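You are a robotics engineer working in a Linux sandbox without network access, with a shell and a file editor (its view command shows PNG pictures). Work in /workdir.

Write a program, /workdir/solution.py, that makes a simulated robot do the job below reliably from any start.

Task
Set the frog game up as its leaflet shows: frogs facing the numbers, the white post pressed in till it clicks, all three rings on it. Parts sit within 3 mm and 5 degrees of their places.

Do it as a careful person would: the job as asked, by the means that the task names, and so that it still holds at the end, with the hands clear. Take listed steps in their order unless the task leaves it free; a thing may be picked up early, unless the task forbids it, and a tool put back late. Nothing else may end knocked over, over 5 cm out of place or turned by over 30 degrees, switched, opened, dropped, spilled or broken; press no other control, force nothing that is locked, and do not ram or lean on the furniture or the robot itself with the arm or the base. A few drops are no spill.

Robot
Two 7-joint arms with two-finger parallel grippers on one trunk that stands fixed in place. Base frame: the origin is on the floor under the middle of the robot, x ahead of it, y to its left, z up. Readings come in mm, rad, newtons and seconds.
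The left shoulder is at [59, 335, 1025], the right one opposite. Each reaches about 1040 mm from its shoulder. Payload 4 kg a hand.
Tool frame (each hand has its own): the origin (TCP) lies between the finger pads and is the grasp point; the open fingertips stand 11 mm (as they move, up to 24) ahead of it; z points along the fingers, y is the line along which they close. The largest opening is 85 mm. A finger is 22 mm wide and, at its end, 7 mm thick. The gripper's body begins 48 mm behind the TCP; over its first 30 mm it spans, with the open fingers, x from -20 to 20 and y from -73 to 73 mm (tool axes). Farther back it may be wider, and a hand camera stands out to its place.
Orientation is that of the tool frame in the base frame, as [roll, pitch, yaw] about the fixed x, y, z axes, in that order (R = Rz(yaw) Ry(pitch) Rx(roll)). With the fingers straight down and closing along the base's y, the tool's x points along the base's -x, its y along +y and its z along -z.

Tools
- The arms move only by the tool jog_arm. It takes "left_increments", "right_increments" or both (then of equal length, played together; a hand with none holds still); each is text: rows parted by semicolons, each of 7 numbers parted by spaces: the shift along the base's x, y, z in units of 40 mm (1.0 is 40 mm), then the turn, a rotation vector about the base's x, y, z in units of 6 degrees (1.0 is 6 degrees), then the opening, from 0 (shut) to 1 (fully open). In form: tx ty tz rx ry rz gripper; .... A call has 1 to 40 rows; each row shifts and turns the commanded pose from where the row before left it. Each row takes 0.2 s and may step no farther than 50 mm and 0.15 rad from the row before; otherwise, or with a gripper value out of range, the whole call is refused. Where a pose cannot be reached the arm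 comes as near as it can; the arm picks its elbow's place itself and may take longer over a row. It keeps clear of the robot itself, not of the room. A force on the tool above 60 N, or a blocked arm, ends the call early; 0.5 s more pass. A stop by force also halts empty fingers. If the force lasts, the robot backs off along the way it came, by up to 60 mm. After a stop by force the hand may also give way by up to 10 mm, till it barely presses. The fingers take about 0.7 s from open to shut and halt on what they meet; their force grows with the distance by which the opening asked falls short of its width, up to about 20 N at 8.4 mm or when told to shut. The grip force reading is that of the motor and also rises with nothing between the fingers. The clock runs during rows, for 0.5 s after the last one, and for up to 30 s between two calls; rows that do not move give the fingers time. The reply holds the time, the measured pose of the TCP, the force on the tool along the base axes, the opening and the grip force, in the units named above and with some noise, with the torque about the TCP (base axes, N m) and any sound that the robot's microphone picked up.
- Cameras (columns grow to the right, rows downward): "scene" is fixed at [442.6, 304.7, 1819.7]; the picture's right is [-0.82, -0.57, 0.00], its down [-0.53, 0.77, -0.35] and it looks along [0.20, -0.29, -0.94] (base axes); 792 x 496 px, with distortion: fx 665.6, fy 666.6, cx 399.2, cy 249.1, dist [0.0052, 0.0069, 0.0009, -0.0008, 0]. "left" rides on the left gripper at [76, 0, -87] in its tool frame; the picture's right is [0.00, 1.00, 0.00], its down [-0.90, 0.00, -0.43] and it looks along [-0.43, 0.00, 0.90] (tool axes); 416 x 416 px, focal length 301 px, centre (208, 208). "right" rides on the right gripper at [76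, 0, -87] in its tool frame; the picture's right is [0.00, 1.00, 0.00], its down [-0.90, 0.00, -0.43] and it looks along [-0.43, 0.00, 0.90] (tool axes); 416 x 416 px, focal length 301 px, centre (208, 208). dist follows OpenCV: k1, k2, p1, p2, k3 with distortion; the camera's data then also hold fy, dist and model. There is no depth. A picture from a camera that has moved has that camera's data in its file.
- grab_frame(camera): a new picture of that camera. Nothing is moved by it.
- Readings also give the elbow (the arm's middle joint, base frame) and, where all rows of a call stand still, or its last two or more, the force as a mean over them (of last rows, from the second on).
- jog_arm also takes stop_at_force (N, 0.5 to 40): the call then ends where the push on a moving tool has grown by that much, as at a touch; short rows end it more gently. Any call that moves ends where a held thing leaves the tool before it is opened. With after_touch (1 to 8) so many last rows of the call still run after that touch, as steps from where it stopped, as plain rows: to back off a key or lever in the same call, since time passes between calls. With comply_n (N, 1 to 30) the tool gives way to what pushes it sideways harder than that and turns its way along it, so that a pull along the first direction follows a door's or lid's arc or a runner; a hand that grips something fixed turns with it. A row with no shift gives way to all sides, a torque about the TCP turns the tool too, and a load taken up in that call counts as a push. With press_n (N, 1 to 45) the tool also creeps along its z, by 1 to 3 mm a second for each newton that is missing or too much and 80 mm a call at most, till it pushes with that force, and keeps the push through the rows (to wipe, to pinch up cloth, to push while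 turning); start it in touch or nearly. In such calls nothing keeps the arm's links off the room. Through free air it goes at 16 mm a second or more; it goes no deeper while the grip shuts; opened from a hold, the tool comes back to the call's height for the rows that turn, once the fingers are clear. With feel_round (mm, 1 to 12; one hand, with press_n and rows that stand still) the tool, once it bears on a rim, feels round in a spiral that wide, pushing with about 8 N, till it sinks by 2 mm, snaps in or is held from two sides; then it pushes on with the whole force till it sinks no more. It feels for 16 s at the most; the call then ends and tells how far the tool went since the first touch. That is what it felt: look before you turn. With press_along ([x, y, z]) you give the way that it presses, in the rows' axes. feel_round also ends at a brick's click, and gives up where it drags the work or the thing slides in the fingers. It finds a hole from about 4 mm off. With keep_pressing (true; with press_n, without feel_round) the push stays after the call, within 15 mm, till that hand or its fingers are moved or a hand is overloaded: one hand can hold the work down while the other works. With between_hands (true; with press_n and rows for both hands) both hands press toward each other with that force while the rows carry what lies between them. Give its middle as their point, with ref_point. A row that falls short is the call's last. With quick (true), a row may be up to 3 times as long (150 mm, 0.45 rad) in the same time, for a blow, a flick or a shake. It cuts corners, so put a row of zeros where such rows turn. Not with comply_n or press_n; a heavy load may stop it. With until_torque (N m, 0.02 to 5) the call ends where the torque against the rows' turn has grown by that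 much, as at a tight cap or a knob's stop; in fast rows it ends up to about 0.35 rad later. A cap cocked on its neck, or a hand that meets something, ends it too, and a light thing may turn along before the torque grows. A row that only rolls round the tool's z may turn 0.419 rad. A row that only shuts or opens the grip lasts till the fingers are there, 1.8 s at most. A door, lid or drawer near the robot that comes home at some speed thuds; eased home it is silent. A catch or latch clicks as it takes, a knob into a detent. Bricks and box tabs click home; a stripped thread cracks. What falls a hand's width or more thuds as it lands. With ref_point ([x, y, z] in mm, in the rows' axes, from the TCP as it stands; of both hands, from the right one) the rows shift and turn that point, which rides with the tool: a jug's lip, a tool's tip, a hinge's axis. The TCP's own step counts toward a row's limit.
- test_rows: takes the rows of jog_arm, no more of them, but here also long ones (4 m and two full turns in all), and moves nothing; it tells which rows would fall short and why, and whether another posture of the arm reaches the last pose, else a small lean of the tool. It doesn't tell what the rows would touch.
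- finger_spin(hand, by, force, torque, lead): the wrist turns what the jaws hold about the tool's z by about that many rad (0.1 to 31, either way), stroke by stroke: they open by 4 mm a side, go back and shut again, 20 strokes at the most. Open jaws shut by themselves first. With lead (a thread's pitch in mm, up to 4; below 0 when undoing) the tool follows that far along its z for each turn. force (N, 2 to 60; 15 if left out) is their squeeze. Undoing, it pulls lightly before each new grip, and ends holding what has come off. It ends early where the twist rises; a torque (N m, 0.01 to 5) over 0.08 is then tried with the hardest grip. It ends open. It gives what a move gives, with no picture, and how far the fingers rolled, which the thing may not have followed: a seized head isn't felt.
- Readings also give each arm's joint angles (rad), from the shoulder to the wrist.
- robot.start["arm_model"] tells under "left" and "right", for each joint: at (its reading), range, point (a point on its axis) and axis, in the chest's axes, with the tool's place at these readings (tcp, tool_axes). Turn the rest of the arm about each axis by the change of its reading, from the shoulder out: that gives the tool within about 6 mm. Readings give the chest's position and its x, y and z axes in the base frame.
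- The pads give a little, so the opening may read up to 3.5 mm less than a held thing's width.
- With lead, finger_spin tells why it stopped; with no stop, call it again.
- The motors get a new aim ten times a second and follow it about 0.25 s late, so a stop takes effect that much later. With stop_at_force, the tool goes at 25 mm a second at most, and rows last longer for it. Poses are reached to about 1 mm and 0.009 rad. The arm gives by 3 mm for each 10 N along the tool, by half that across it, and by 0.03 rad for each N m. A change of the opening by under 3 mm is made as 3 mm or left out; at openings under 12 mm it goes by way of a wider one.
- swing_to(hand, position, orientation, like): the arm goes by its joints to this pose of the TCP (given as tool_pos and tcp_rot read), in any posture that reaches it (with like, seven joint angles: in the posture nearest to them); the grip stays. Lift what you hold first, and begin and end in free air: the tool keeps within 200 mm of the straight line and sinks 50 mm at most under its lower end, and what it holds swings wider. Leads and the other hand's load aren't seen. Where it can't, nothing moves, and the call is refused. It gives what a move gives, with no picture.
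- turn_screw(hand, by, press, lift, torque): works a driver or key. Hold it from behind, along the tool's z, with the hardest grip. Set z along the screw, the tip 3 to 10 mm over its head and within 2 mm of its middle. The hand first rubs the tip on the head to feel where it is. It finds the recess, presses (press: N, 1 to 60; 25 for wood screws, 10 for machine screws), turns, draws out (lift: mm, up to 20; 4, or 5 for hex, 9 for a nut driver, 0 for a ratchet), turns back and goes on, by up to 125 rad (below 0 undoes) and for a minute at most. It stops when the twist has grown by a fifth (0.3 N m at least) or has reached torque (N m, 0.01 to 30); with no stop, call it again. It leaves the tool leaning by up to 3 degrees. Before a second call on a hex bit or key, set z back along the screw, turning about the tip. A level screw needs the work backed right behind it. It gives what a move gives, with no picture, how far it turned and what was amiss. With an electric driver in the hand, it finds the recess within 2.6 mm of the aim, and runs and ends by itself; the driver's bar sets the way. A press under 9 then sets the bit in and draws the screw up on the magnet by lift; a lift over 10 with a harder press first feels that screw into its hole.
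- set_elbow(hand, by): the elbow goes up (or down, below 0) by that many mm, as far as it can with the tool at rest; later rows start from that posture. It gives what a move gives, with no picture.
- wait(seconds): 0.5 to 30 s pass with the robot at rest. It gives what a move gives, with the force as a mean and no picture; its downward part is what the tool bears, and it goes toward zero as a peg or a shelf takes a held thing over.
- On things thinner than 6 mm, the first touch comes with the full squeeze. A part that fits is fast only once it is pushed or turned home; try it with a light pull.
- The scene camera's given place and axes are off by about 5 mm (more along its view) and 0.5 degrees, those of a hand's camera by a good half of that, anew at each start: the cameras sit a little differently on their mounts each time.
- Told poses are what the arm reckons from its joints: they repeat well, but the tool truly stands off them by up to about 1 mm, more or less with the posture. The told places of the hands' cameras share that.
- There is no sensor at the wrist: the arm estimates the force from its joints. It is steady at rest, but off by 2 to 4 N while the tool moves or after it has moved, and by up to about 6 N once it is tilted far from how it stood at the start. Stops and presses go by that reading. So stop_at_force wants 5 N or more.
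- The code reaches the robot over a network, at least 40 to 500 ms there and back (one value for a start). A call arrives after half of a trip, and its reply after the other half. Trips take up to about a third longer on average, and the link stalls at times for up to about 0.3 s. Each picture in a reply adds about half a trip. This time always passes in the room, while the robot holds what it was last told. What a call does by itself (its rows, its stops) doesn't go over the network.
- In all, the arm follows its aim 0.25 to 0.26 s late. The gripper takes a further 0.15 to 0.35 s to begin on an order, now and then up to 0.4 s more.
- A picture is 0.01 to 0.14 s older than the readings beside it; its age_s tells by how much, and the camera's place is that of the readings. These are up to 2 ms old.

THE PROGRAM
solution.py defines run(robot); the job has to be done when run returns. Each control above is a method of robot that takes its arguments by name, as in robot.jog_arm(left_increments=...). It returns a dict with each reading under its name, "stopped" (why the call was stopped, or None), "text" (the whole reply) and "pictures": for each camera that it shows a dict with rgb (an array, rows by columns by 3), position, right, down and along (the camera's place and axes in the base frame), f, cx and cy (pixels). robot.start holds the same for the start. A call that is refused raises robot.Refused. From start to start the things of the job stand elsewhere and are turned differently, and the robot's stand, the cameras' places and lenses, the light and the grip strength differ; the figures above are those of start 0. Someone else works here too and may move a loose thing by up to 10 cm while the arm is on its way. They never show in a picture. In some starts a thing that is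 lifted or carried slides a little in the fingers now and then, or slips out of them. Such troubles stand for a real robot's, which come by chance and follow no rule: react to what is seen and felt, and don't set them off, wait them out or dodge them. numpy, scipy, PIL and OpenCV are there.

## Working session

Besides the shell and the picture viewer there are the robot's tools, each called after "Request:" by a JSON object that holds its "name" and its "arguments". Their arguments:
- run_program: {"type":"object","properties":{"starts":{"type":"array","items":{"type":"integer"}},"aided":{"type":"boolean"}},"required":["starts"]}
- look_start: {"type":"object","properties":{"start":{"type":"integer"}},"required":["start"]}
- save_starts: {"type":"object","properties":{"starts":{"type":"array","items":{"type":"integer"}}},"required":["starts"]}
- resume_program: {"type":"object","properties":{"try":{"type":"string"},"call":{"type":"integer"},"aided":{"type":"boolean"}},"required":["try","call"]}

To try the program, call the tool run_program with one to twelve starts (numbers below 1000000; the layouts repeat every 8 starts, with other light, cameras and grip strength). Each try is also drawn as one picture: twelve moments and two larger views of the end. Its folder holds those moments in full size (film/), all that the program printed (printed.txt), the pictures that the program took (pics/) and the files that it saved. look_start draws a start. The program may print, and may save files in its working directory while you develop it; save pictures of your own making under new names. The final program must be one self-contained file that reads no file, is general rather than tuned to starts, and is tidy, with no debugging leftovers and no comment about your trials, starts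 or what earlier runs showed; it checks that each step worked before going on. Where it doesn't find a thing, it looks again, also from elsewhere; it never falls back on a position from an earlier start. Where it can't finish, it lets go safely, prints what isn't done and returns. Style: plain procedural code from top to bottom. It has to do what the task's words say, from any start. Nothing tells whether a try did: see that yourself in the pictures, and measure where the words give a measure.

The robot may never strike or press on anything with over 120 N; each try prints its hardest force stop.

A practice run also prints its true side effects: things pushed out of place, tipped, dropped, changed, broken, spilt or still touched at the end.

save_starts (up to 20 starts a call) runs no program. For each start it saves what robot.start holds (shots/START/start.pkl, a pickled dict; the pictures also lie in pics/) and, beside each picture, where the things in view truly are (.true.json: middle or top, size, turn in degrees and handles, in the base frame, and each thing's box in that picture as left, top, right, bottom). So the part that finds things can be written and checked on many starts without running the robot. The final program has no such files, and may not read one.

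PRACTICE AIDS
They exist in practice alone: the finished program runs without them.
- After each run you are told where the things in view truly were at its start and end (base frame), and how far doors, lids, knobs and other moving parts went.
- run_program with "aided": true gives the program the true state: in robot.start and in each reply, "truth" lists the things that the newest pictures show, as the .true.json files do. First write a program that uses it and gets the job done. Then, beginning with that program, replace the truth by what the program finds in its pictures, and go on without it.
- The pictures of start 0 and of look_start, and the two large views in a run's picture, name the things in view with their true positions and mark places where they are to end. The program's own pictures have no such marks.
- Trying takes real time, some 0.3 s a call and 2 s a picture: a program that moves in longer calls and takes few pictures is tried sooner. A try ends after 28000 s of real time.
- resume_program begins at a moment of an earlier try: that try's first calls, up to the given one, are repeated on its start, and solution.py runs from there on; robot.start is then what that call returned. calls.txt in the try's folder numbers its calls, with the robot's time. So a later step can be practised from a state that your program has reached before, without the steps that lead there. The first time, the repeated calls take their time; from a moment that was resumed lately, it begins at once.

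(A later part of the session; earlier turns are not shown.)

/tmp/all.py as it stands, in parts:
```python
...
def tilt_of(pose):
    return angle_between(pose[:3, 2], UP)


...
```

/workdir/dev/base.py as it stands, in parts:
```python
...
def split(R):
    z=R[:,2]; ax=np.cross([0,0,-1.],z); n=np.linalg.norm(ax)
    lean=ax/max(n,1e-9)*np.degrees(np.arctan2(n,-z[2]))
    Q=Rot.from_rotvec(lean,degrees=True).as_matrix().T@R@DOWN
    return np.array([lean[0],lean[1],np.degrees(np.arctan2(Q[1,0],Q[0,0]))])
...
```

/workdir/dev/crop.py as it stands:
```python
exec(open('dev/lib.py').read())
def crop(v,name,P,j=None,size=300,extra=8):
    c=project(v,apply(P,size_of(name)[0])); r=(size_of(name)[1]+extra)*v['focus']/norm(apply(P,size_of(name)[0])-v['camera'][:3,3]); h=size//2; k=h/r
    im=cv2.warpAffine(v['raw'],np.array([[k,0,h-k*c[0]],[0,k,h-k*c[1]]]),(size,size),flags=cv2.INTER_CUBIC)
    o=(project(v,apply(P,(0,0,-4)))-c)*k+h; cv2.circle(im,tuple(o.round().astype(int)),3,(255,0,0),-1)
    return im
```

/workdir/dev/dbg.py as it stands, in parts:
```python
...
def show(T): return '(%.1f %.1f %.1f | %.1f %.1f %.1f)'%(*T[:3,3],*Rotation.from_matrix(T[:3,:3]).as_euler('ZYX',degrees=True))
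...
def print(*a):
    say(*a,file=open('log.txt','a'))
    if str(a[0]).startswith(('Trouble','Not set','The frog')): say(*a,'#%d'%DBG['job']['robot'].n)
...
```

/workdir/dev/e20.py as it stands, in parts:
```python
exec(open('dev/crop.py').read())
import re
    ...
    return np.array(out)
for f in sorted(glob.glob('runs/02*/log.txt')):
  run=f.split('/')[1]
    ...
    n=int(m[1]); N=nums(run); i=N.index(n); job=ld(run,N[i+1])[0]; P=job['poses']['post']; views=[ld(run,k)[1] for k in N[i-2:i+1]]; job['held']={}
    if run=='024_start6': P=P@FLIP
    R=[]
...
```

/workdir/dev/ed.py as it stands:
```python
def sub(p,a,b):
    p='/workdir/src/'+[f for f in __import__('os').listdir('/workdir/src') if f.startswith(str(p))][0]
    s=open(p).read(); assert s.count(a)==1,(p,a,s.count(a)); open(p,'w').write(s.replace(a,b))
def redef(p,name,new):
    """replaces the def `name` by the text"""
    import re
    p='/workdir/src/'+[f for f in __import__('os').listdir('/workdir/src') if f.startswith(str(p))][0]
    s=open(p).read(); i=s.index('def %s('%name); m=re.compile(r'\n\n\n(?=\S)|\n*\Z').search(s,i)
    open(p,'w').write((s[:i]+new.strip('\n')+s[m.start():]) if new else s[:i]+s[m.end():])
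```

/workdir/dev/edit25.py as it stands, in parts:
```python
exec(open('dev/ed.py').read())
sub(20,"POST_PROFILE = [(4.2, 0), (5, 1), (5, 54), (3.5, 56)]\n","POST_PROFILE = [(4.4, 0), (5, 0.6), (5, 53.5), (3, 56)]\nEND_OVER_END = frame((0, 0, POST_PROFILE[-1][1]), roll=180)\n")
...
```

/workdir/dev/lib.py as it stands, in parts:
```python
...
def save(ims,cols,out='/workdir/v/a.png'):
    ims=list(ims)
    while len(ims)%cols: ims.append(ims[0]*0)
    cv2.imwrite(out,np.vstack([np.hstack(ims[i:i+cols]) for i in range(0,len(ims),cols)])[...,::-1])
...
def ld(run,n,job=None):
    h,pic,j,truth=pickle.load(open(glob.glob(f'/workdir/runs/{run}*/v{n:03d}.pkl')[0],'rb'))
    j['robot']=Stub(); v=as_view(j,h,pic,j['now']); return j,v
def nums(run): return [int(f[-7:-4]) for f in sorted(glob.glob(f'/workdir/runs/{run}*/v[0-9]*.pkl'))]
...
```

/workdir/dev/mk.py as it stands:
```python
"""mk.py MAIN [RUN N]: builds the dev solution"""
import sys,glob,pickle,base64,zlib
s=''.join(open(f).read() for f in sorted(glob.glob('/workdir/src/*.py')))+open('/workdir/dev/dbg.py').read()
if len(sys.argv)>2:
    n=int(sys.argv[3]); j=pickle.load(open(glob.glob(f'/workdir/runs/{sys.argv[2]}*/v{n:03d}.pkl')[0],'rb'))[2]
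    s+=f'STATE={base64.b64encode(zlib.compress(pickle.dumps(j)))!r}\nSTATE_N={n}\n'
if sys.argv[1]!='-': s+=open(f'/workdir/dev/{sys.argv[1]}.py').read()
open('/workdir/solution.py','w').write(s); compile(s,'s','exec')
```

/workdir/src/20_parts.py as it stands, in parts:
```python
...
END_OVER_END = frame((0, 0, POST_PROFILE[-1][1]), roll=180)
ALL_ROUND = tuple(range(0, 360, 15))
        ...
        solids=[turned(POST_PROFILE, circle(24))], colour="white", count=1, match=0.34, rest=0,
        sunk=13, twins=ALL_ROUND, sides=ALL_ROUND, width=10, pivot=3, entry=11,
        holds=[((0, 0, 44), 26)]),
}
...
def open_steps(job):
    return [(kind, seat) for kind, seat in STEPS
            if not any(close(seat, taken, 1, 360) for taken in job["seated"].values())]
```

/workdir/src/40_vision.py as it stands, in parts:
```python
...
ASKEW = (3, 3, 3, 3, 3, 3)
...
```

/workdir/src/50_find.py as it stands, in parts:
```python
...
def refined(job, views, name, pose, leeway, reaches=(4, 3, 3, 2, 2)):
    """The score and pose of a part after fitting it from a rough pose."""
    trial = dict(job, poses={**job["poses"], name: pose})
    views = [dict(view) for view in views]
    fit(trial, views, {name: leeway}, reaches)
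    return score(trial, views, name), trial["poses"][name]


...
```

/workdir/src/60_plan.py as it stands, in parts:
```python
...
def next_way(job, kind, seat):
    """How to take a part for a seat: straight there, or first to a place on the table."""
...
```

```bash
cd /workdir && cat > dev/e21.py <<'EOF'
exec(open('dev/crop.py').read())
import re
ims=[]
for f in sorted(glob.glob('runs/02*/log.txt')):
  run=f.split('/')[1]
  for m in re.finditer(r'#(\d+) identify post .*tilt (\d+)',open(f).read()):
    n=int(m[1]); N=nums(run); i=N.index(n); job=ld(run,N[i+1])[0]; P=job['poses']['post']; views=[ld(run,k)[1] for k in N[i-2:i+1]]; job['held']={}
    if run in('024_start6','026_start6'): P=P@END_OVER_END
    R=[refined(job,views,'post',Q,ASKEW,(3,2,2,2))[0] for Q in (P,P@END_OVER_END)]
    print(run,n,'tilt',m[2],'right %.3f wrong %.3f'%tuple(R), [round(norm(v['camera'][:3,3]-P[:3,3])) for v in views])
    if run=='026_start6' and len(ims)<6: ims+=[crop(v,'post',P) for v in views]
save(ims,3)
EOF
python dev/e21.py
```

```text
020_start19 129 tilt 86 right 0.790 wrong 0.767 [224, 196, 236]
020_start23 102 tilt 89 right 0.809 wrong 0.809 [214, 238, 204]
020_start23 641 tilt 89 right 0.787 wrong 0.770 [232, 230, 228]
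022_start19 117 tilt 89 right 0.825 wrong 0.816 [212, 196, 233]
022_start19 541 tilt 89 right 0.892 wrong 0.883 [221, 218, 208]
022_start23 116 tilt 87 right 0.778 wrong 0.764 [226, 204, 235]
024_start6 373 tilt 89 right 0.862 wrong 0.836 [293, 209, 218]
026_start6 504 tilt 0 right 0.530 wrong 0.529 [172, 177, 181]
026_start6 589 tilt 0 right 0.497 wrong 0.499 [173, 178, 181]
026_start6 672 tilt 0 right 0.555 wrong 0.553 [173, 178, 180]
026_start6 756 tilt 0 right 0.559 wrong 0.559 [172, 181, 180]
026_start6 840 tilt 0 right 0.531 wrong 0.532 [172, 178, 181]
```

View /workdir/v/a.png

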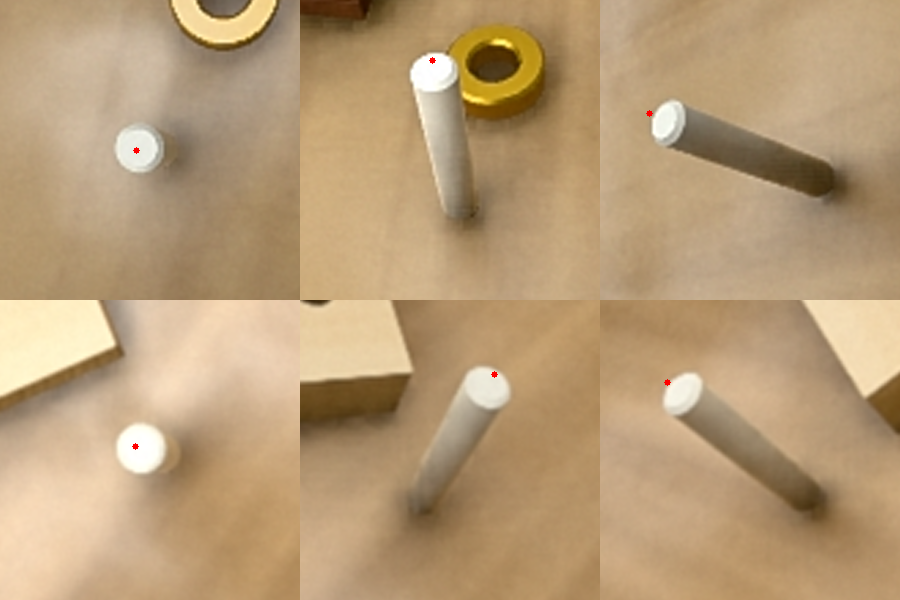

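```bash
cd /workdir && python - <<'EOF'
exec(open('dev/ed.py').read())
sub(20,'''        sunk=13, twins=ALL_ROUND, sides=ALL_ROUND, width=10, pivot=3, entry=11,
''','''        sunk=13, twins=ALL_ROUND, sides=ALL_ROUND, width=10, across=(90, 10), pivot=3, entry=11,
''')
EOF
cat > dev/e22.py <<'EOF'
exec(open('dev/crop.py').read())
for n in (479,564,647):
    job,v=ld('026_start6',n); t=time.time()
    w=next_way(job,*open_steps(job)[0]); print(w['hand'],w['cost'],w['seats'],show(w['end']),180-tilt_of(job['poses']['post']@w['grip']),180-tilt_of(w['end']@w['grip']),time.time()-t)
EOF
python dev/e22.py
```

```text
left 9.293846098096157 False (544.0 249.2 745.1 | 150.0 0.0 -90.0) 39.99454947050225 50.00000009615377 37.00834631919861
left 10.879541374058306 False (544.0 249.2 745.1 | 150.0 0.0 -90.0) 39.96564138169637 50.00000009615377 38.548418045043945
right 8.183106411735539 False (584.0 -294.2 745.1 | 30.0 0.0 -90.0) 49.95934631260732 40.00000013656495 51.5051646232605
```

```bash
cd /workdir && python dev/mk.py - 024_start6 432
```

```text
(no output)
```

Request:
{"name": "resume_program", "arguments": {"try": "024_start6", "call": 432}}

```text
start 6: the program ran to its end; ended at 1750 s after 185 calls; force stops 0; side effects: none; picture: runs/027_start6/film.png
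truly, at the start (base frame, mm): frog game box middle [739.0, -33.0, 786.0], turned -70.0 degrees; red back board middle [791.0, -358.0, 804.0], turned -123.0 degrees; blue side board middle [758.0, -314.0, 791.0], turned -123.0 degrees; brass bridge middle [551.0, -183.0, 761.0], turned -114.0 degrees; blue side board middle [714.0, -286.0, 791.0], turned -123.0 degrees; brass bridge middle [600.0, -260.0, 761.0], turned -123.0 degrees; big brass frog middle [741.0, 253.0, 772.0], turned -104.0 degrees; small brass frog middle [696.0, 344.0, 763.0], turned -72.0 degrees; small brass frog middle [758.0, 148.0, 763.0], turned -87.0 degrees; paddle spinner middle [615.0, 208.0, 755.0], turned -98.0 degrees; throwing ring middle [608.0, 309.0, 744.0], turned -69.0 degrees; throwing ring middle [707.0, 157.0, 744.0], turned -77.0 degrees; throwing ring middle [565.0, 91.0, 744.0], turned -114.0 degrees; white ring post middle [670.0, -376.0, 775.0], turned -123.0 degrees; short lantern candle middle [625.0, -620.0, 771.0], turned -90.0 degrees
truly, at the end (base frame, mm): frog game box middle [695.0, -48.0, 786.0], turned -96.0 degrees; red back board middle [785.0, -56.0, 852.0], turned -95.0 degrees; blue side board middle [701.0, -149.0, 839.0], turned -5.0 degrees; brass bridge middle [668.0, -106.0, 816.0], turned -96.0 degrees; blue side board middle [720.0, 51.0, 839.0], turned -6.0 degrees; brass bridge middle [680.0, 15.0, 816.0], turned -96.0 degrees; big brass frog middle [740.0, -52.0, 836.0], turned -95.0 degrees; small brass frog middle [750.0, 5.0, 827.0], turned -95.0 degrees; small brass frog middle [739.0, -110.0, 827.0], turned -95.0 degrees; paddle spinner middle [674.0, -46.0, 824.0], turned -95.0 degrees; throwing ring middle [609.0, -132.0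, 817.0], turned -63.0 degrees; throwing ring middle [610.0, -133.0, 808.0], turned -76.0 degrees; throwing ring middle [610.0, -132.0, 826.0], turned -123.0 degrees; white ring post middle [609.0, -132.0, 822.0], turned -38.0 degrees; brass roof knob middle [640.0, -540.0, 752.0], turned -90.0 degrees; short lantern candle middle [625.0, -620.0, 771.0], turned -90.0 degrees
Trouble: the post did not click; it is to be turned over. #459
The frog game is set up. #617
```

```bash
cd /workdir && cut -c1-200 runs/027_start6/log.txt | head -50; python dev/mk.py -
```

```text
survey #446 box 696 -47 805 -5; holder 747 -330 740 -32; ring 1 608 309 740 2; ring 2 564 92 740 5; ring 3 706 158 740 -5 MISSING []
    #450 jog_a [('press', 26)] [-4.0, -1.2, 26.2] 0.0 
    #454 jog_a [('press', 34)] [-5.4, -1.2, 33.0] 0.0 
    #458 jog_a [('press', 42)] [-6.7, -2.4, 38.1] 0.0 
Trouble: the post did not click; it is to be turned over.
survey #476 box 696 -47 804 -5; holder 747 -330 740 -32; ring 1 608 309 740 7; ring 2 565 92 740 3; ring 3 707 158 740 -8; post 609 -131 850 80 MISSING []
== post left cost 9.4 w10 lean 40>50 STOPOVER (544.0 249.2 745.1 | 150.0 0.0 -90.0) t 1310.8 call 476
  #479 fit post 0.67 [0.13 -0.16 0.01 -0.00 -0.00 0.27]
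  NO WATCHER
  #493 held post 0.59 [-0.16 -0.86 2.03 -0.83 0.04 0.07]
  #493 held post 0.59 [0.13 3.02 19.96 1.82 0.06 -0.07]
  #493 fit post 0.62 [-0.04 0.21 1.34 0.13 0.05 0.01]; box 0.01 [-0.15 0.00 0.14 -0.00 0.01 -0.00]
  #496 held post 0.61 [-0.14 -0.27 1.41 0.07 -0.11 0.08]
  #496 held post 0.64 [0.12 3.85 21.17 3.09 0.01 -0.08]
  #496 fit post 0.61 [-0.01 0.14 0.75 0.11 -0.04 0.01]; box 0.22 [-0.79 0.41 2.52 -0.07 0.07 -0.21]
    #499 jog_a [('press', 7)] [-3.9, -0.1, 6.9] 10.1 
    #499 off seat [-0.63 0.87 -0.54 0.40 0.06 -0.12] [-3.9, -0.1, 6.9]
  #501 forget post (544.9 250.4 746.2 | 149.7 -0.1 -89.5)
  #508 identify post [531. 230. 768.] -> (547.3 254.6 744.8 | 55.8 -78.1 -0.0) tilt 78 score 0.57 
== post left cost 3.0 w10 lean 23>55  t 1457.3 call 508
  #510 fit post 0.62 [-0.21 -0.14 0.55 0.06 -0.00 0.01]
  #519 fit box 0.75 [0.86 0.11 0.00 0.02 0.02 0.10]
  #519 held post 0.39 [1.93 0.18 -3.51 0.12 -4.80 -0.04]
  #519 held post 0.63 [2.26 -0.23 -3.07 0.37 -11.42 0.33]
  #519 fit post 0.63 [-0.04 0.18 -0.05 0.31 0.01 0.03]; box 0.76 [0.73 -0.12 -0.18 0.09 0.01 0.19]
  #523 held post 0.63 [-0.03 0.18 0.45 0.10 -0.23 -0.05]
  #523 held post 0.63 [0.02 0.18 0.53 0.11 -0.21 -0.05]
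  #523 fit post 0.65 [-0.15 0.10 -0.21 0.12 -0.08 -0.01]; box 0.77 [-0.18 -0.09 -0.02 0.05 0.01 0.09]
    #526 off seat [0.02 0.08 4.12 -0.05 0.06 0.17] [-2.4, 0.4, -4.4]
    #527 jog_a [('press', 12)] [-3.4, 1.7, 12.8] 10.1 
    #527 off seat [-1.82 -0.55 1.55 -0.40 1.11 0.09] [-3.4, 1.7, 12.8]
    #537 jog_a [('press', 26)] [-2.0, -2.8, 25.1] 0.0 heard: snap
== ring 3 left cost 0.1 w28 lean 25>25  t 1543.9 call 538
  #540 fit ring 3 0.76 [-0.67 0.47 -0.13 0.00 0.00 -0.42]
  #550 fit box 0.79 [0.40 0.16 0.07 -0.01 0.01 -0.00]
  #550 held ring 3 0.80 [0.56 -0.65 0.41 0.08 0.13 0.01]
  #550 held ring 3 0.81 [0.60 -0.71 0.58 0.13 0.17 0.01]
  #550 fit ring 3 0.81 [0.04 -0.04 0.11 0.14 0.14 0.01]; box 0.83 [0.13 -0.73 0.54 -0.10 0.07 -0.13]
  #554 held ring 3 0.83 [0.47 -0.07 0.59 0.33 0.14 0.03]
  #554 held ring 3 0.85 [0.36 -0.08 0.83 1.61 1.45 0.02]
  #554 fit ring 3 0.85 [-0.03 0.09 -0.22 0.21 0.19 0.02]; box 0.82 [0.02 0.28 -0.26 -0.03 -0.03 0.03]
    #557 off seat [-0.59 -0.04 2.71 -0.10 0.01 -0.11] [-1.2, -3.1, -0.8]
    #558 jog_a [('press', 12)] [-4.2, 0.6, 11.7] 28.7 
    #558 off seat [1.17 -1.48 -0.05 -0.51 -0.47 -0.09] [-4.2, 0.6, 11.7]
== ring 1 left cost 0.2 w28 lean 15>15  t 1607.9 call 563
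  #565 fit ring 1 0.72 [0.42 0.62 0.03 0.00 0.00 0.81]
  #574 held ring 1 0.74 [0.12 -0.49 1.39 0.39 0.32 0.00]
  #574 held ring 1 0.74 [0.07 -0.42 1.41 1.84 1.16 -0.02]
  #574 fit ring 1 0.74 [-0.04 0.03 -0.07 0.41 0.25 0.01]; box 0.83 [-0.02 -0.06 0.56 -0.08 0.01 -0.19]
  #578 held ring 1 0.73 [0.29 0.11 0.14 0.38 -0.01 -0.01]
```

View /workdir/runs/027_start6/film.png

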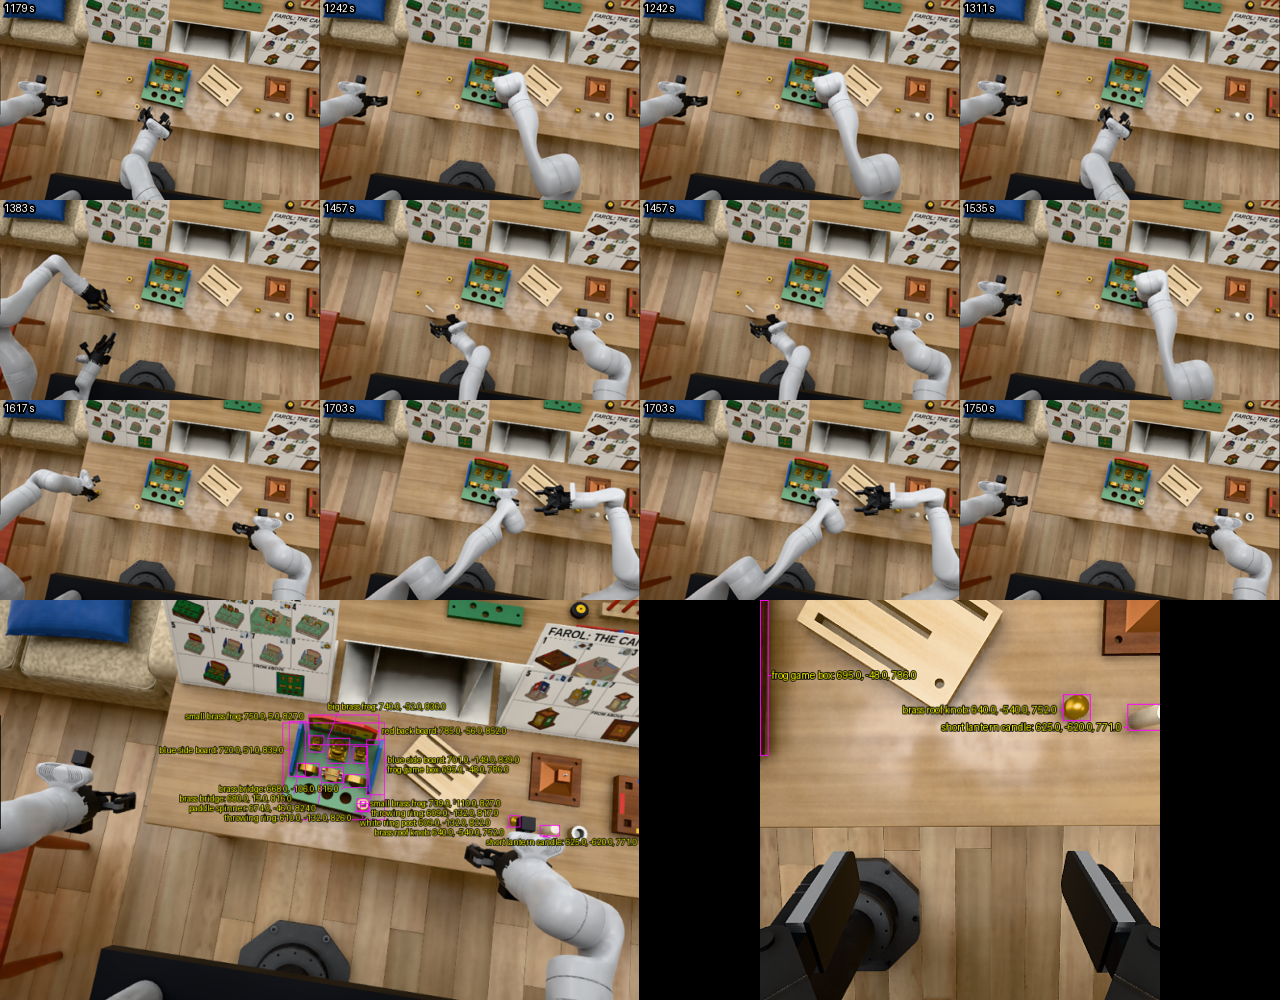

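Request:
{"name": "run_program", "arguments": {"starts": [52,53,54,55,56,57,58,59,60,61,62,63]}}

```text
start 52: the program ran to its end; ended at 963 s after 399 calls; force stops 0; side effects: none; picture: runs/028_start52/film.png
truly, at the start (base frame, mm): frog game box middle [737.0, -10.0, 786.0], turned -89.0 degrees; red back board middle [747.0, -277.0, 804.0], turned -105.0 degrees; blue side board middle [702.0, -244.0, 791.0], turned -105.0 degrees; brass bridge middle [559.0, -220.0, 761.0], turned -71.0 degrees; blue side board middle [652.0, -231.0, 791.0], turned -105.0 degrees; brass bridge middle [537.0, -330.0, 761.0], turned -111.0 degrees; big brass frog middle [720.0, 247.0, 772.0], turned -103.0 degrees; small brass frog middle [776.0, 374.0, 763.0], turned -102.0 degrees; small brass frog middle [710.0, 172.0, 763.0], turned -94.0 degrees; paddle spinner middle [602.0, 208.0, 755.0], turned -82.0 degrees; throwing ring middle [621.0, 346.0, 744.0], turned -107.0 degrees; throwing ring middle [617.0, 272.0, 744.0], turned -103.0 degrees; throwing ring middle [525.0, 80.0, 744.0], turned -96.0 degrees; white ring post middle [637.0, -330.0, 775.0], turned -105.0 degrees; board holder middle [696.0, -264.0, 750.0], turned -105.0 degrees
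truly, at the end (base frame, mm): frog game box middle [694.0, -25.0, 786.0], turned -105.0 degrees; red back board middle [783.0, -48.0, 852.0], turned -105.0 degrees; blue side board middle [685.0, -126.0, 839.0], turned -15.0 degrees; brass bridge middle [659.0, -79.0, 816.0], turned -104.0 degrees; blue side board middle [735.0, 68.0, 839.0], turned -14.0 degrees; brass bridge middle [689.0, 39.0, 816.0], turned -104.0 degrees; big brass frog middle [739.0, -37.0, 836.0], turned -104.0 degrees; small brass frog middle [728.0, -94.0, 827.0], turned -104.0 degrees; small brass frog middle [757.0, 19.0, 827.0], turned -105.0 degrees; paddle spinner middle [674.0, -21.0, 824.0], turned -104.0 degrees; throwing ring middle [597.0, -96.0, 808.0], turned -111.0 degrees; throwing ring middle [598.0, -96.0, 817.0], turned -96.0 degrees; throwing ring middle [597.0, -95.0, 826.0], turned -127.0 degrees; white ring post middle [597.0, -95.0, 822.0], turned -106.0 degrees; brass roof knob middle [640.0, -540.0, 752.0], turned -90.0 degrees; board holder middle [696.0, -264.0, 750.0], turned -105.0 degrees
The frog game is set up. #399

start 53: the program ran to its end; ended at 1092 s after 396 calls; force stops 0; side effects: none; picture: runs/028_start53/film.png
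truly, at the start (base frame, mm): frog game box middle [745.0, -21.0, 786.0], turned -73.0 degrees; red back board middle [764.0, -278.0, 804.0], turned -67.0 degrees; blue side board middle [708.0, -280.0, 791.0], turned -67.0 degrees; brass bridge middle [569.0, -227.0, 761.0], turned -93.0 degrees; blue side board middle [660.0, -300.0, 791.0], turned -67.0 degrees; brass bridge middle [526.0, -309.0, 761.0], turned -103.0 degrees; big brass frog middle [747.0, 260.0, 772.0], turned -70.0 degrees; small brass frog middle [727.0, 367.0, 763.0], turned -78.0 degrees; small brass frog middle [738.0, 163.0, 763.0], turned -61.0 degrees; paddle spinner middle [662.0, 223.0, 755.0], turned -80.0 degrees; throwing ring middle [671.0, 386.0, 744.0], turned -74.0 degrees; throwing ring middle [646.0, 292.0, 744.0], turned -109.0 degrees; throwing ring middle [549.0, 170.0, 744.0], turned -69.0 degrees; white ring post middle [710.0, -388.0, 775.0], turned -67.0 degrees
truly, at the end (base frame, mm): frog game box middle [701.0, -35.0, 786.0], turned -78.0 degrees; red back board middle [790.0, -16.0, 852.0], turned -78.0 degrees; blue side board middle [697.0, 67.0, 839.0], turned 12.0 degrees; brass bridge middle [668.0, 21.0, 816.0], turned -78.0 degrees; blue side board middle [738.0, -129.0, 839.0], turned 12.0 degrees; brass bridge middle [694.0, -99.0, 816.0], turned -78.0 degrees; big brass frog middle [746.0, -25.0, 836.0], turned -78.0 degrees; small brass frog middle [763.0, -81.0, 827.0], turned -78.0 degrees; small brass frog middle [739.0, 32.0, 827.0], turned -78.0 degrees; paddle spinner middle [681.0, -41.0, 824.0], turned -78.0 degrees; throwing ring middle [646.0, -142.0, 808.0], turned -77.0 degrees; throwing ring middle [646.0, -142.0, 817.0], turned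 -95.0 degrees; throwing ring middle [646.0, -141.0, 826.0], turned -107.0 degrees; white ring post middle [645.0, -140.0, 822.0], turned -66.0 degrees; brass roof knob middle [640.0, -540.0, 752.0], turned -90.0 degrees; board holder middle [716.0, -298.0, 750.0], turned -67.0 degrees
The frog game is set up. #396

start 54: the program ran to its end; ended at 1105 s after 401 calls; force stops 0; side effects: none; picture: runs/028_start54/film.png
truly, at the start (base frame, mm): frog game box middle [739.0, -33.0, 786.0], turned -70.0 degrees; red back board middle [791.0, -358.0, 804.0], turned -123.0 degrees; blue side board middle [758.0, -313.0, 791.0], turned -123.0 degrees; brass bridge middle [551.0, -183.0, 761.0], turned -114.0 degrees; blue side board middle [714.0, -285.0, 791.0], turned -123.0 degrees; brass bridge middle [600.0, -260.0, 761.0], turned -123.0 degrees; big brass frog middle [741.0, 254.0, 772.0], turned -104.0 degrees; small brass frog middle [696.0, 344.0, 763.0], turned -72.0 degrees; small brass frog middle [758.0, 148.0, 763.0], turned -87.0 degrees; paddle spinner middle [615.0, 208.0, 755.0], turned -98.0 degrees; throwing ring middle [608.0, 309.0, 744.0], turned -68.0 degrees; throwing ring middle [707.0, 157.0, 744.0], turned -77.0 degrees; throwing ring middle [565.0, 91.0, 744.0], turned -114.0 degrees; white ring post middle [670.0, -376.0, 775.0], turned -123.0 degrees
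truly, at the end (base frame, mm): frog game box middle [694.0, -32.0, 786.0], turned -96.0 degrees; red back board middle [785.0, -42.0, 852.0], turned -96.0 degrees; blue side board middle [700.0, -133.0, 839.0], turned -6.0 degrees; brass bridge middle [667.0, -90.0, 816.0], turned -96.0 degrees; blue side board middle [721.0, 66.0, 839.0], turned -6.0 degrees; brass bridge middle [680.0, 31.0, 816.0], turned -96.0 degrees; big brass frog middle [740.0, -37.0, 836.0], turned -96.0 degrees; small brass frog middle [751.0, 21.0, 827.0], turned -96.0 degrees; small brass frog middle [738.0, -95.0, 827.0], turned -96.0 degrees; paddle spinner middle [673.0, -30.0, 824.0], turned -96.0 degrees; throwing ring middle [609.0, -116.0, 817.0], turned -52.0 degrees; throwing ring middle [608.0, -116.0, 808.0], turned -82.0 degrees; throwing ring middle [609.0, -116.0, 826.0], turned -134.0 degrees; white ring post middle [608.0, -115.0, 822.0], turned -129.0 degrees; brass roof knob middle [640.0, -540.0, 752.0], turned -90.0 degrees; short lantern candle middle [625.0, -620.0, 771.0], turned -90.0 degrees
The frog game is set up. #401

start 55: the program ran to its end; ended at 1079 s after 419 calls; force stops 0; side effects: none; picture: runs/028_start55/film.png
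truly, at the start (base frame, mm): frog game box middle [768.0, -8.0, 786.0], turned -91.0 degrees; red back board middle [768.0, -321.0, 804.0], turned -80.0 degrees; blue side board middle [713.0, -310.0, 791.0], turned -80.0 degrees; brass bridge middle [573.0, -211.0, 761.0], turned -121.0 degrees; blue side board middle [662.0, -319.0, 791.0], turned -80.0 degrees; brass bridge middle [547.0, -382.0, 761.0], turned -67.0 degrees; big brass frog middle [779.0, 273.0, 772.0], turned -78.0 degrees; small brass frog middle [716.0, 391.0, 763.0], turned -85.0 degrees; small brass frog middle [613.0, 47.0, 763.0], turned -62.0 degrees; paddle spinner middle [636.0, 202.0, 755.0], turned -70.0 degrees; throwing ring middle [652.0, 382.0, 744.0], turned -76.0 degrees; throwing ring middle [697.0, 245.0, 744.0], turned -55.0 degrees; throwing ring middle [555.0, 191.0, 744.0], turned -66.0 degrees; white ring post middle [691.0, -416.0, 775.0], turned -80.0 degrees
truly, at the end (base frame, mm): frog game box middle [736.0, -38.0, 786.0], turned -106.0 degrees; red back board middle [824.0, -63.0, 852.0], turned -106.0 degrees; blue side board middle [779.0, 54.0, 839.0], turned -16.0 degrees; brass bridge middle [733.0, 27.0, 816.0], turned -106.0 degrees; blue side board middle [724.0, -139.0, 839.0], turned -16.0 degrees; brass bridge middle [700.0, -91.0, 816.0], turned 74.0 degrees; big brass frog middle [780.0, -51.0, 836.0], turned -106.0 degrees; small brass frog middle [800.0, 4.0, 827.0], turned -105.0 degrees; small brass frog middle [769.0, -107.0, 827.0], turned -106.0 degrees; paddle spinner middle [715.0, -33.0, 824.0], turned -106.0 degrees; throwing ring middle [638.0, -106.0, 817.0], turned -75.0 degrees; throwing ring middle [638.0, -107.0, 808.0],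 turned -60.0 degrees; throwing ring middle [636.0, -106.0, 826.0], turned -59.0 degrees; white ring post middle [637.0, -106.0, 822.0], turned -81.0 degrees; brass roof knob middle [640.0, -540.0, 752.0], turned -90.0 degrees; board holder middle [716.0, -330.0, 750.0], turned -80.0 degrees
The frog game is set up. #419

start 56: the program ran to its end; ended at 811 s after 218 calls; force stops 0; side effects: none; picture: runs/028_start56/film.png
truly, at the start (base frame, mm): frog game box middle [739.0, -10.0, 786.0], turned -85.0 degrees; red back board middle [719.0, -281.0, 804.0], turned -86.0 degrees; blue side board middle [666.0, -265.0, 791.0], turned -86.0 degrees; brass bridge middle [539.0, -161.0, 761.0], turned -116.0 degrees; blue side board middle [614.0, -269.0, 791.0], turned -86.0 degrees; brass bridge middle [673.0, -435.0, 761.0], turned -55.0 degrees; big brass frog middle [755.0, 268.0, 772.0], turned -59.0 degrees; small brass frog middle [746.0, 349.0, 763.0], turned -65.0 degrees; small brass frog middle [744.0, 158.0, 763.0], turned -100.0 degrees; paddle spinner middle [553.0, 141.0, 755.0], turned -110.0 degrees; throwing ring middle [686.0, 356.0, 744.0], turned -78.0 degrees; throwing ring middle [659.0, 258.0, 744.0], turned -94.0 degrees; throwing ring middle [589.0, 54.0, 744.0], turned -71.0 degrees; white ring post middle [633.0, -367.0, 775.0], turned -86.0 degrees; board holder middle [667.0, -285.0, 750.0], turned -86.0 degrees
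truly, at the end (base frame, mm): frog game box middle [697.0, -22.0, 786.0], turned -110.0 degrees; red back board middle [719.0, -281.0, 804.0], turned -86.0 degrees; blue side board middle [666.0, -265.0, 791.0], turned -86.0 degrees; brass bridge middle [539.0, -161.0, 761.0], turned -116.0 degrees; blue side board middle [614.0, -269.0, 791.0], turned -86.0 degrees; brass bridge middle [673.0, -435.0, 761.0], turned -55.0 degrees; big brass frog middle [755.0, 268.0, 772.0], turned -59.0 degrees; small brass frog middle [707.0, 141.0, 758.0], turned 98.0 degrees; small brass frog middle [725.0, -94.0, 827.0], turned -110.0 degrees; paddle spinner middle [553.0, 141.0, 755.0], turned -110.0 degrees; throwing ring middle [686.0, 356.0, 744.0], turned -78.0 degrees; throwing ring middle [659.0, 258.0, 744.0], turned -94.0 degrees; throwing ring middle [589.0, 54.0, 744.0], turned -71.0 degrees; white ring post middle [633.0, -367.0, 775.0], turned -86.0 degrees; brass roof knob middle [640.0, -540.0, 752.0], turned -90.0 degrees; board holder middle [667.0, -285.0, 750.0], turned -86.0 degrees
Trouble: the small frog 2 slipped out of the fingers. #80
Trouble: the small frog 2 slipped out of the fingers. #142
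Trouble: no grip brings a small frog to its seat. #167
Trouble: no grip brings a small frog to its seat. #183
Trouble: no grip brings a small frog to its seat. #199
Trouble: no grip brings a small frog to its seat. #215
Not set up: small frog, big frog, spinner, bridge, bridge, red board, blue board, blue board, post, ring, ring, ring, the post's click #218

start 57: the program ran to its end; ended at 1199 s after 446 calls; force stops 0; side effects: none; picture: runs/028_start57/film.png
truly, at the start (base frame, mm): frog game box middle [719.0, -15.0, 786.0], turned -69.0 degrees; red back board middle [745.0, -269.0, 804.0], turned -69.0 degrees; blue side board middle [690.0, -269.0, 791.0], turned -69.0 degrees; brass bridge middle [547.0, -154.0, 761.0], turned -99.0 degrees; blue side board middle [641.0, -288.0, 791.0], turned -69.0 degrees; brass bridge middle [545.0, -353.0, 761.0], turned -74.0 degrees; big brass frog middle [782.0, 205.0, 772.0], turned -90.0 degrees; small brass frog middle [764.0, 274.0, 763.0], turned -80.0 degrees; small brass frog middle [711.0, 158.0, 763.0], turned -99.0 degrees; paddle spinner middle [632.0, 358.0, 755.0], turned -100.0 degrees; throwing ring middle [710.0, 297.0, 744.0], turned -72.0 degrees; throwing ring middle [638.0, 274.0, 744.0], turned -128.0 degrees; throwing ring middle [563.0, 193.0, 744.0], turned -76.0 degrees; white ring post middle [688.0, -377.0, 775.0], turned -69.0 degrees
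truly, at the end (base frame, mm): frog game box middle [676.0, -31.0, 786.0], turned -79.0 degrees; red back board middle [765.0, -14.0, 852.0], turned -79.0 degrees; blue side board middle [672.0, 71.0, 839.0], turned 11.0 degrees; brass bridge middle [644.0, 26.0, 816.0], turned -79.0 degrees; blue side board middle [710.0, -126.0, 839.0], turned 11.0 degrees; brass bridge middle [666.0, -94.0, 816.0], turned -79.0 degrees; big brass frog middle [720.0, -23.0, 836.0], turned -79.0 degrees; small brass frog middle [736.0, -78.0, 827.0], turned -79.0 degrees; small brass frog middle [714.0, 36.0, 827.0], turned -79.0 degrees; paddle spinner middle [655.0, -36.0, 824.0], turned -79.0 degrees; throwing ring middle [619.0, -136.0, 808.0], turned -73.0 degrees; throwing ring middle [619.0, -137.0, 817.0], turned -126.0 degrees; throwing ring middle [618.0, -136.0, 826.0], turned -99.0 degrees; white ring post middle [617.0, -136.0, 822.0], turned -77.0 degrees; brass roof knob middle [640.0, -540.0, 752.0], turned -90.0 degrees; board holder middle [697.0, -288.0, 750.0], turned -69.0 degrees
Trouble: the bridge 1 did not go into its seat. #205
Trouble: the bridge 1 has left its seat. #233
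The frog game is set up. #446

start 58: the program ran to its end; ended at 1050 s after 399 calls; force stops 0; side effects: none; picture: runs/028_start58/film.png
truly, at the start (base frame, mm): frog game box middle [739.0, -4.0, 786.0], turned -83.0 degrees; red back board middle [763.0, -293.0, 804.0], turned -90.0 degrees; blue side board middle [711.0, -274.0, 791.0], turned -90.0 degrees; brass bridge middle [537.0, -134.0, 761.0], turned -73.0 degrees; blue side board middle [659.0, -274.0, 791.0], turned -90.0 degrees; brass bridge middle [584.0, -387.0, 761.0], turned -75.0 degrees; big brass frog middle [727.0, 239.0, 772.0], turned -91.0 degrees; small brass frog middle [766.0, 322.0, 763.0], turned -95.0 degrees; small brass frog middle [830.0, 187.0, 763.0], turned -65.0 degrees; paddle spinner middle [528.0, 221.0, 755.0], turned -91.0 degrees; throwing ring middle [592.0, 315.0, 744.0], turned -88.0 degrees; throwing ring middle [636.0, 267.0, 744.0], turned -82.0 degrees; throwing ring middle [603.0, 175.0, 744.0], turned -62.0 degrees; white ring post middle [671.0, -374.0, 775.0], turned -90.0 degrees; board holder middle [711.0, -294.0, 750.0], turned -90.0 degrees
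truly, at the end (base frame, mm): frog game box middle [697.0, -4.0, 786.0], turned -109.0 degrees; red back board middle [783.0, -33.0, 852.0], turned -109.0 degrees; blue side board middle [679.0, -103.0, 839.0], turned -19.0 degrees; brass bridge middle [698.0, 61.0, 816.0], turned -109.0 degrees; blue side board middle [745.0, 86.0, 839.0], turned -19.0 degrees; brass bridge middle [657.0, -54.0, 816.0], turned -110.0 degrees; big brass frog middle [740.0, -18.0, 836.0], turned -109.0 degrees; small brass frog middle [725.0, -75.0, 827.0], turned -109.0 degrees; small brass frog middle [763.0, 35.0, 827.0], turned -109.0 degrees; paddle spinner middle [677.0, 4.0, 824.0], turned -109.0 degrees; throwing ring middle [595.0, -66.0, 826.0], turned -100.0 degrees; throwing ring middle [595.0, -66.0, 808.0], turned -86.0 degrees; throwing ring middle [595.0, -66.0, 817.0], turned -54.0 degrees; white ring post middle [594.0, -65.0, 822.0], turned -94.0 degrees; brass roof knob middle [640.0, -540.0, 752.0], turned -90.0 degrees; board holder middle [711.0, -294.0, 750.0], turned -90.0 degrees
The frog game is set up. #399

start 59: the program ran to its end; ended at 1077 s after 392 calls; force stops 0; side effects: none; picture: runs/028_start59/film.png
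truly, at the start (base frame, mm): frog game box middle [740.0, -11.0, 786.0], turned -95.0 degrees; red back board middle [722.0, -279.0, 804.0], turned -80.0 degrees; blue side board middle [667.0, -268.0, 791.0], turned -80.0 degrees; brass bridge middle [539.0, -203.0, 761.0], turned -115.0 degrees; blue side board middle [616.0, -277.0, 791.0], turned -80.0 degrees; brass bridge middle [542.0, -357.0, 761.0], turned -96.0 degrees; big brass frog middle [720.0, 248.0, 772.0], turned -52.0 degrees; small brass frog middle [783.0, 371.0, 763.0], turned -76.0 degrees; small brass frog middle [703.0, 155.0, 763.0], turned -112.0 degrees; paddle spinner middle [550.0, 237.0, 755.0], turned -79.0 degrees; throwing ring middle [678.0, 358.0, 744.0], turned -97.0 degrees; throwing ring middle [547.0, 172.0, 744.0], turned -84.0 degrees; throwing ring middle [581.0, 88.0, 744.0], turned -52.0 degrees; white ring post middle [645.0, -374.0, 775.0], turned -80.0 degrees; board holder middle [671.0, -288.0, 750.0], turned -80.0 degrees
truly, at the end (base frame, mm): frog game box middle [697.0, -28.0, 786.0], turned -106.0 degrees; red back board middle [785.0, -53.0, 852.0], turned -106.0 degrees; blue side board middle [740.0, 64.0, 839.0], turned -16.0 degrees; brass bridge middle [661.0, -81.0, 816.0], turned -106.0 degrees; blue side board middle [685.0, -128.0, 839.0], turned -16.0 degrees; brass bridge middle [694.0, 36.0, 816.0], turned -106.0 degrees; big brass frog middle [742.0, -41.0, 836.0], turned -106.0 degrees; small brass frog middle [730.0, -98.0, 827.0], turned -106.0 degrees; small brass frog middle [762.0, 14.0, 827.0], turned -106.0 degrees; paddle spinner middle [677.0, -23.0, 824.0], turned -106.0 degrees; throwing ring middle [598.0, -96.0, 808.0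], turned -100.0 degrees; throwing ring middle [599.0, -96.0, 826.0], turned -61.0 degrees; throwing ring middle [598.0, -96.0, 817.0], turned -52.0 degrees; white ring post middle [598.0, -96.0, 822.0], turned -76.0 degrees; brass roof knob middle [640.0, -540.0, 752.0], turned -90.0 degrees; board holder middle [670.0, -288.0, 750.0], turned -80.0 degrees
The frog game is set up. #392

start 60: the program ran to its end; ended at 1884 s after 546 calls; force stops 0; side effects: none; picture: runs/028_start60/film.png
truly, at the start (base frame, mm): frog game box middle [737.0, -10.0, 786.0], turned -89.0 degrees; red back board middle [746.0, -278.0, 804.0], turned -105.0 degrees; blue side board middle [702.0, -245.0, 791.0], turned -105.0 degrees; brass bridge middle [559.0, -220.0, 761.0], turned -71.0 degrees; blue side board middle [651.0, -231.0, 791.0], turned -105.0 degrees; brass bridge middle [537.0, -330.0, 761.0], turned -111.0 degrees; big brass frog middle [720.0, 247.0, 772.0], turned -103.0 degrees; small brass frog middle [777.0, 374.0, 763.0], turned -102.0 degrees; small brass frog middle [710.0, 172.0, 763.0], turned -94.0 degrees; paddle spinner middle [602.0, 208.0, 755.0], turned -82.0 degrees; throwing ring middle [621.0, 345.0, 744.0], turned -107.0 degrees; throwing ring middle [617.0, 271.0, 744.0], turned -103.0 degrees; throwing ring middle [525.0, 80.0, 744.0], turned -96.0 degrees; white ring post middle [636.0, -330.0, 775.0], turned -105.0 degrees; board holder middle [696.0, -264.0, 750.0], turned -105.0 degrees
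truly, at the end (base frame, mm): frog game box middle [727.0, -99.0, 786.0], turned -96.0 degrees; red back board middle [752.0, -312.0, 804.0], turned -96.0 degrees; blue side board middle [702.0, -287.0, 791.0], turned -97.0 degrees; brass bridge middle [699.0, -157.0, 816.0], turned -96.0 degrees; blue side board middle [651.0, -282.0, 791.0], turned -97.0 degrees; brass bridge middle [713.0, -36.0, 816.0], turned -96.0 degrees; big brass frog middle [772.0, -104.0, 836.0], turned -97.0 degrees; small brass frog middle [770.0, -162.0, 827.0], turned -96.0 degrees; small brass frog middle [783.0, -47.0, 827.0], turned -96.0 degrees; paddle spinner middle [706.0, -97.0, 824.0], turned -96.0 degrees; throwing ring middle [621.0, 345.0, 744.0], turned -107.0 degrees; throwing ring middle [617.0, 271.0, 744.0], turned -103.0 degrees; throwing ring middle [525.0, 80.0, 744.0], turned -96.0 degrees; white ring post middle [652.0, -383.0, 775.0], turned -108.0 degrees; brass roof knob middle [640.0, -540.0, 752.0], turned -90.0 degrees; board holder middle [700.0, -308.0, 750.0], turned -96.0 degrees
Trouble: the box is not where it was. #57
Trouble: the left hand did not get through (None). #72
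Trouble: no grip brings a red board to its seat. #365
Trouble: no grip brings a red board to its seat. #476
Trouble: no grip brings a red board to its seat. #494
Trouble: no grip brings a red board to its seat. #510
Trouble: no grip brings a red board to its seat. #527
Trouble: no grip brings a red board to its seat. #543
Not set up: red board, blue board, blue board, post, ring, ring, ring, the post's click #546

start 61: the program ran to its end; ended at 1008 s after 394 calls; force stops 0; side effects: none; picture: runs/028_start61/film.png
truly, at the start (base frame, mm): frog game box middle [745.0, -21.0, 786.0], turned -73.0 degrees; red back board middle [764.0, -278.0, 804.0], turned -67.0 degrees; blue side board middle [708.0, -280.0, 791.0], turned -67.0 degrees; brass bridge middle [569.0, -227.0, 761.0], turned -93.0 degrees; blue side board middle [660.0, -300.0, 791.0], turned -67.0 degrees; brass bridge middle [526.0, -309.0, 761.0], turned -103.0 degrees; big brass frog middle [747.0, 260.0, 772.0], turned -70.0 degrees; small brass frog middle [727.0, 367.0, 763.0], turned -78.0 degrees; small brass frog middle [738.0, 163.0, 763.0], turned -61.0 degrees; paddle spinner middle [662.0, 223.0, 755.0], turned -80.0 degrees; throwing ring middle [671.0, 386.0, 744.0], turned -74.0 degrees; throwing ring middle [646.0, 292.0, 744.0], turned -109.0 degrees; throwing ring middle [549.0, 170.0, 744.0], turned -69.0 degrees; white ring post middle [710.0, -388.0, 775.0], turned -67.0 degrees
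truly, at the end (base frame, mm): frog game box middle [701.0, -37.0, 786.0], turned -79.0 degrees; red back board middle [790.0, -20.0, 852.0], turned -79.0 degrees; blue side board middle [698.0, 64.0, 839.0], turned 11.0 degrees; brass bridge middle [668.0, 19.0, 816.0], turned -79.0 degrees; blue side board middle [736.0, -132.0, 839.0], turned 11.0 degrees; brass bridge middle [692.0, -101.0, 816.0], turned -79.0 degrees; big brass frog middle [746.0, -28.0, 836.0], turned -79.0 degrees; small brass frog middle [739.0, 29.0, 827.0], turned -79.0 degrees; small brass frog middle [761.0, -85.0, 827.0], turned -80.0 degrees; paddle spinner middle [680.0, -42.0, 824.0], turned -79.0 degrees; throwing ring middle [644.0, -144.0, 808.0], turned -67.0 degrees; throwing ring middle [644.0, -144.0, 817.0], turned -106.0 degrees; throwing ring middle [645.0, -143.0, 826.0], turned -99.0 degrees; white ring post middle [643.0, -142.0, 822.0], turned -77.0 degrees; brass roof knob middle [640.0, -540.0, 752.0], turned -90.0 degrees; board holder middle [716.0, -298.0, 750.0], turned -67.0 degrees
The frog game is set up. #394

start 62: the program ran to its end; ended at 970 s after 403 calls; force stops 0; side effects: none; picture: runs/028_start62/film.png
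truly, at the start (base frame, mm): frog game box middle [739.0, -33.0, 786.0], turned -70.0 degrees; red back board middle [791.0, -358.0, 804.0], turned -123.0 degrees; blue side board middle [758.0, -314.0, 791.0], turned -123.0 degrees; brass bridge middle [551.0, -183.0, 761.0], turned -114.0 degrees; blue side board middle [714.0, -286.0, 791.0], turned -123.0 degrees; brass bridge middle [600.0, -260.0, 761.0], turned -123.0 degrees; big brass frog middle [741.0, 253.0, 772.0], turned -104.0 degrees; small brass frog middle [696.0, 344.0, 763.0], turned -72.0 degrees; small brass frog middle [758.0, 148.0, 763.0], turned -87.0 degrees; paddle spinner middle [615.0, 208.0, 755.0], turned -98.0 degrees; throwing ring middle [608.0, 309.0, 744.0], turned -69.0 degrees; throwing ring middle [707.0, 157.0, 744.0], turned -77.0 degrees; throwing ring middle [565.0, 91.0, 744.0], turned -114.0 degrees; white ring post middle [670.0, -376.0, 775.0], turned -123.0 degrees; board holder middle [747.0, -330.0, 750.0], turned -123.0 degrees
truly, at the end (base frame, mm): frog game box middle [694.0, -30.0, 786.0], turned -95.0 degrees; red back board middle [787.0, -38.0, 852.0], turned -95.0 degrees; blue side board middle [702.0, -131.0, 839.0], turned -5.0 degrees; brass bridge middle [668.0, -89.0, 816.0], turned -95.0 degrees; blue side board middle [718.0, 68.0, 839.0], turned -5.0 degrees; brass bridge middle [678.0, 32.0, 816.0], turned -95.0 degrees; big brass frog middle [739.0, -35.0, 836.0], turned -95.0 degrees; small brass frog middle [749.0, 23.0, 827.0], turned -94.0 degrees; small brass frog middle [739.0, -93.0, 827.0], turned -95.0 degrees; paddle spinner middle [673.0, -30.0, 824.0], turned -95.0 degrees; throwing ring middle [610.0, -116.0, 817.0],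 turned -65.0 degrees; throwing ring middle [610.0, -117.0, 808.0], turned -84.0 degrees; throwing ring middle [610.0, -116.0, 826.0], turned -118.0 degrees; white ring post middle [609.0, -115.0, 822.0], turned -122.0 degrees; brass roof knob middle [640.0, -540.0, 752.0], turned -90.0 degrees; short lantern candle middle [625.0, -620.0, 771.0], turned -90.0 degrees
The frog game is set up. #403

start 63: the program ran to its end; ended at 1140 s after 422 calls; force stops 0; side effects: none; picture: runs/028_start63/film.png
truly, at the start (base frame, mm): frog game box middle [768.0, -8.0, 786.0], turned -91.0 degrees; red back board middle [768.0, -321.0, 804.0], turned -80.0 degrees; blue side board middle [713.0, -310.0, 791.0], turned -80.0 degrees; brass bridge middle [573.0, -211.0, 761.0], turned -121.0 degrees; blue side board middle [662.0, -319.0, 791.0], turned -80.0 degrees; brass bridge middle [547.0, -382.0, 761.0], turned -67.0 degrees; big brass frog middle [779.0, 273.0, 772.0], turned -78.0 degrees; small brass frog middle [716.0, 391.0, 763.0], turned -85.0 degrees; small brass frog middle [613.0, 47.0, 763.0], turned -62.0 degrees; paddle spinner middle [636.0, 202.0, 755.0], turned -70.0 degrees; throwing ring middle [652.0, 382.0, 744.0], turned -76.0 degrees; throwing ring middle [697.0, 245.0, 744.0], turned -55.0 degrees; throwing ring middle [555.0, 191.0, 744.0], turned -66.0 degrees; white ring post middle [691.0, -416.0, 775.0], turned -80.0 degrees; board holder middle [717.0, -330.0, 750.0], turned -80.0 degrees
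truly, at the end (base frame, mm): frog game box middle [736.0, -40.0, 786.0], turned -106.0 degrees; red back board middle [823.0, -66.0, 852.0], turned -106.0 degrees; blue side board middle [779.0, 51.0, 839.0], turned -16.0 degrees; brass bridge middle [733.0, 24.0, 816.0], turned -106.0 degrees; blue side board middle [723.0, -141.0, 839.0], turned -16.0 degrees; brass bridge middle [699.0, -93.0, 816.0], turned 74.0 degrees; big brass frog middle [779.0, -54.0, 836.0], turned -107.0 degrees; small brass frog middle [800.0, 1.0, 827.0], turned -106.0 degrees; small brass frog middle [767.0, -110.0, 827.0], turned -107.0 degrees; paddle spinner middle [715.0, -35.0, 824.0], turned -106.0 degrees; throwing ring middle [636.0, -108.0, 817.0], turned -82.0 degrees; throwing ring middle [636.0, -107.0, 808.0], turned -54.0 degrees; throwing ring middle [635.0, -106.0, 826.0], turned -52.0 degrees; white ring post middle [636.0, -107.0, 822.0], turned -80.0 degrees; brass roof knob middle [640.0, -540.0, 752.0], turned -90.0 degrees; board holder middle [717.0, -330.0, 750.0], turned -80.0 degrees
The frog game is set up. #422
```

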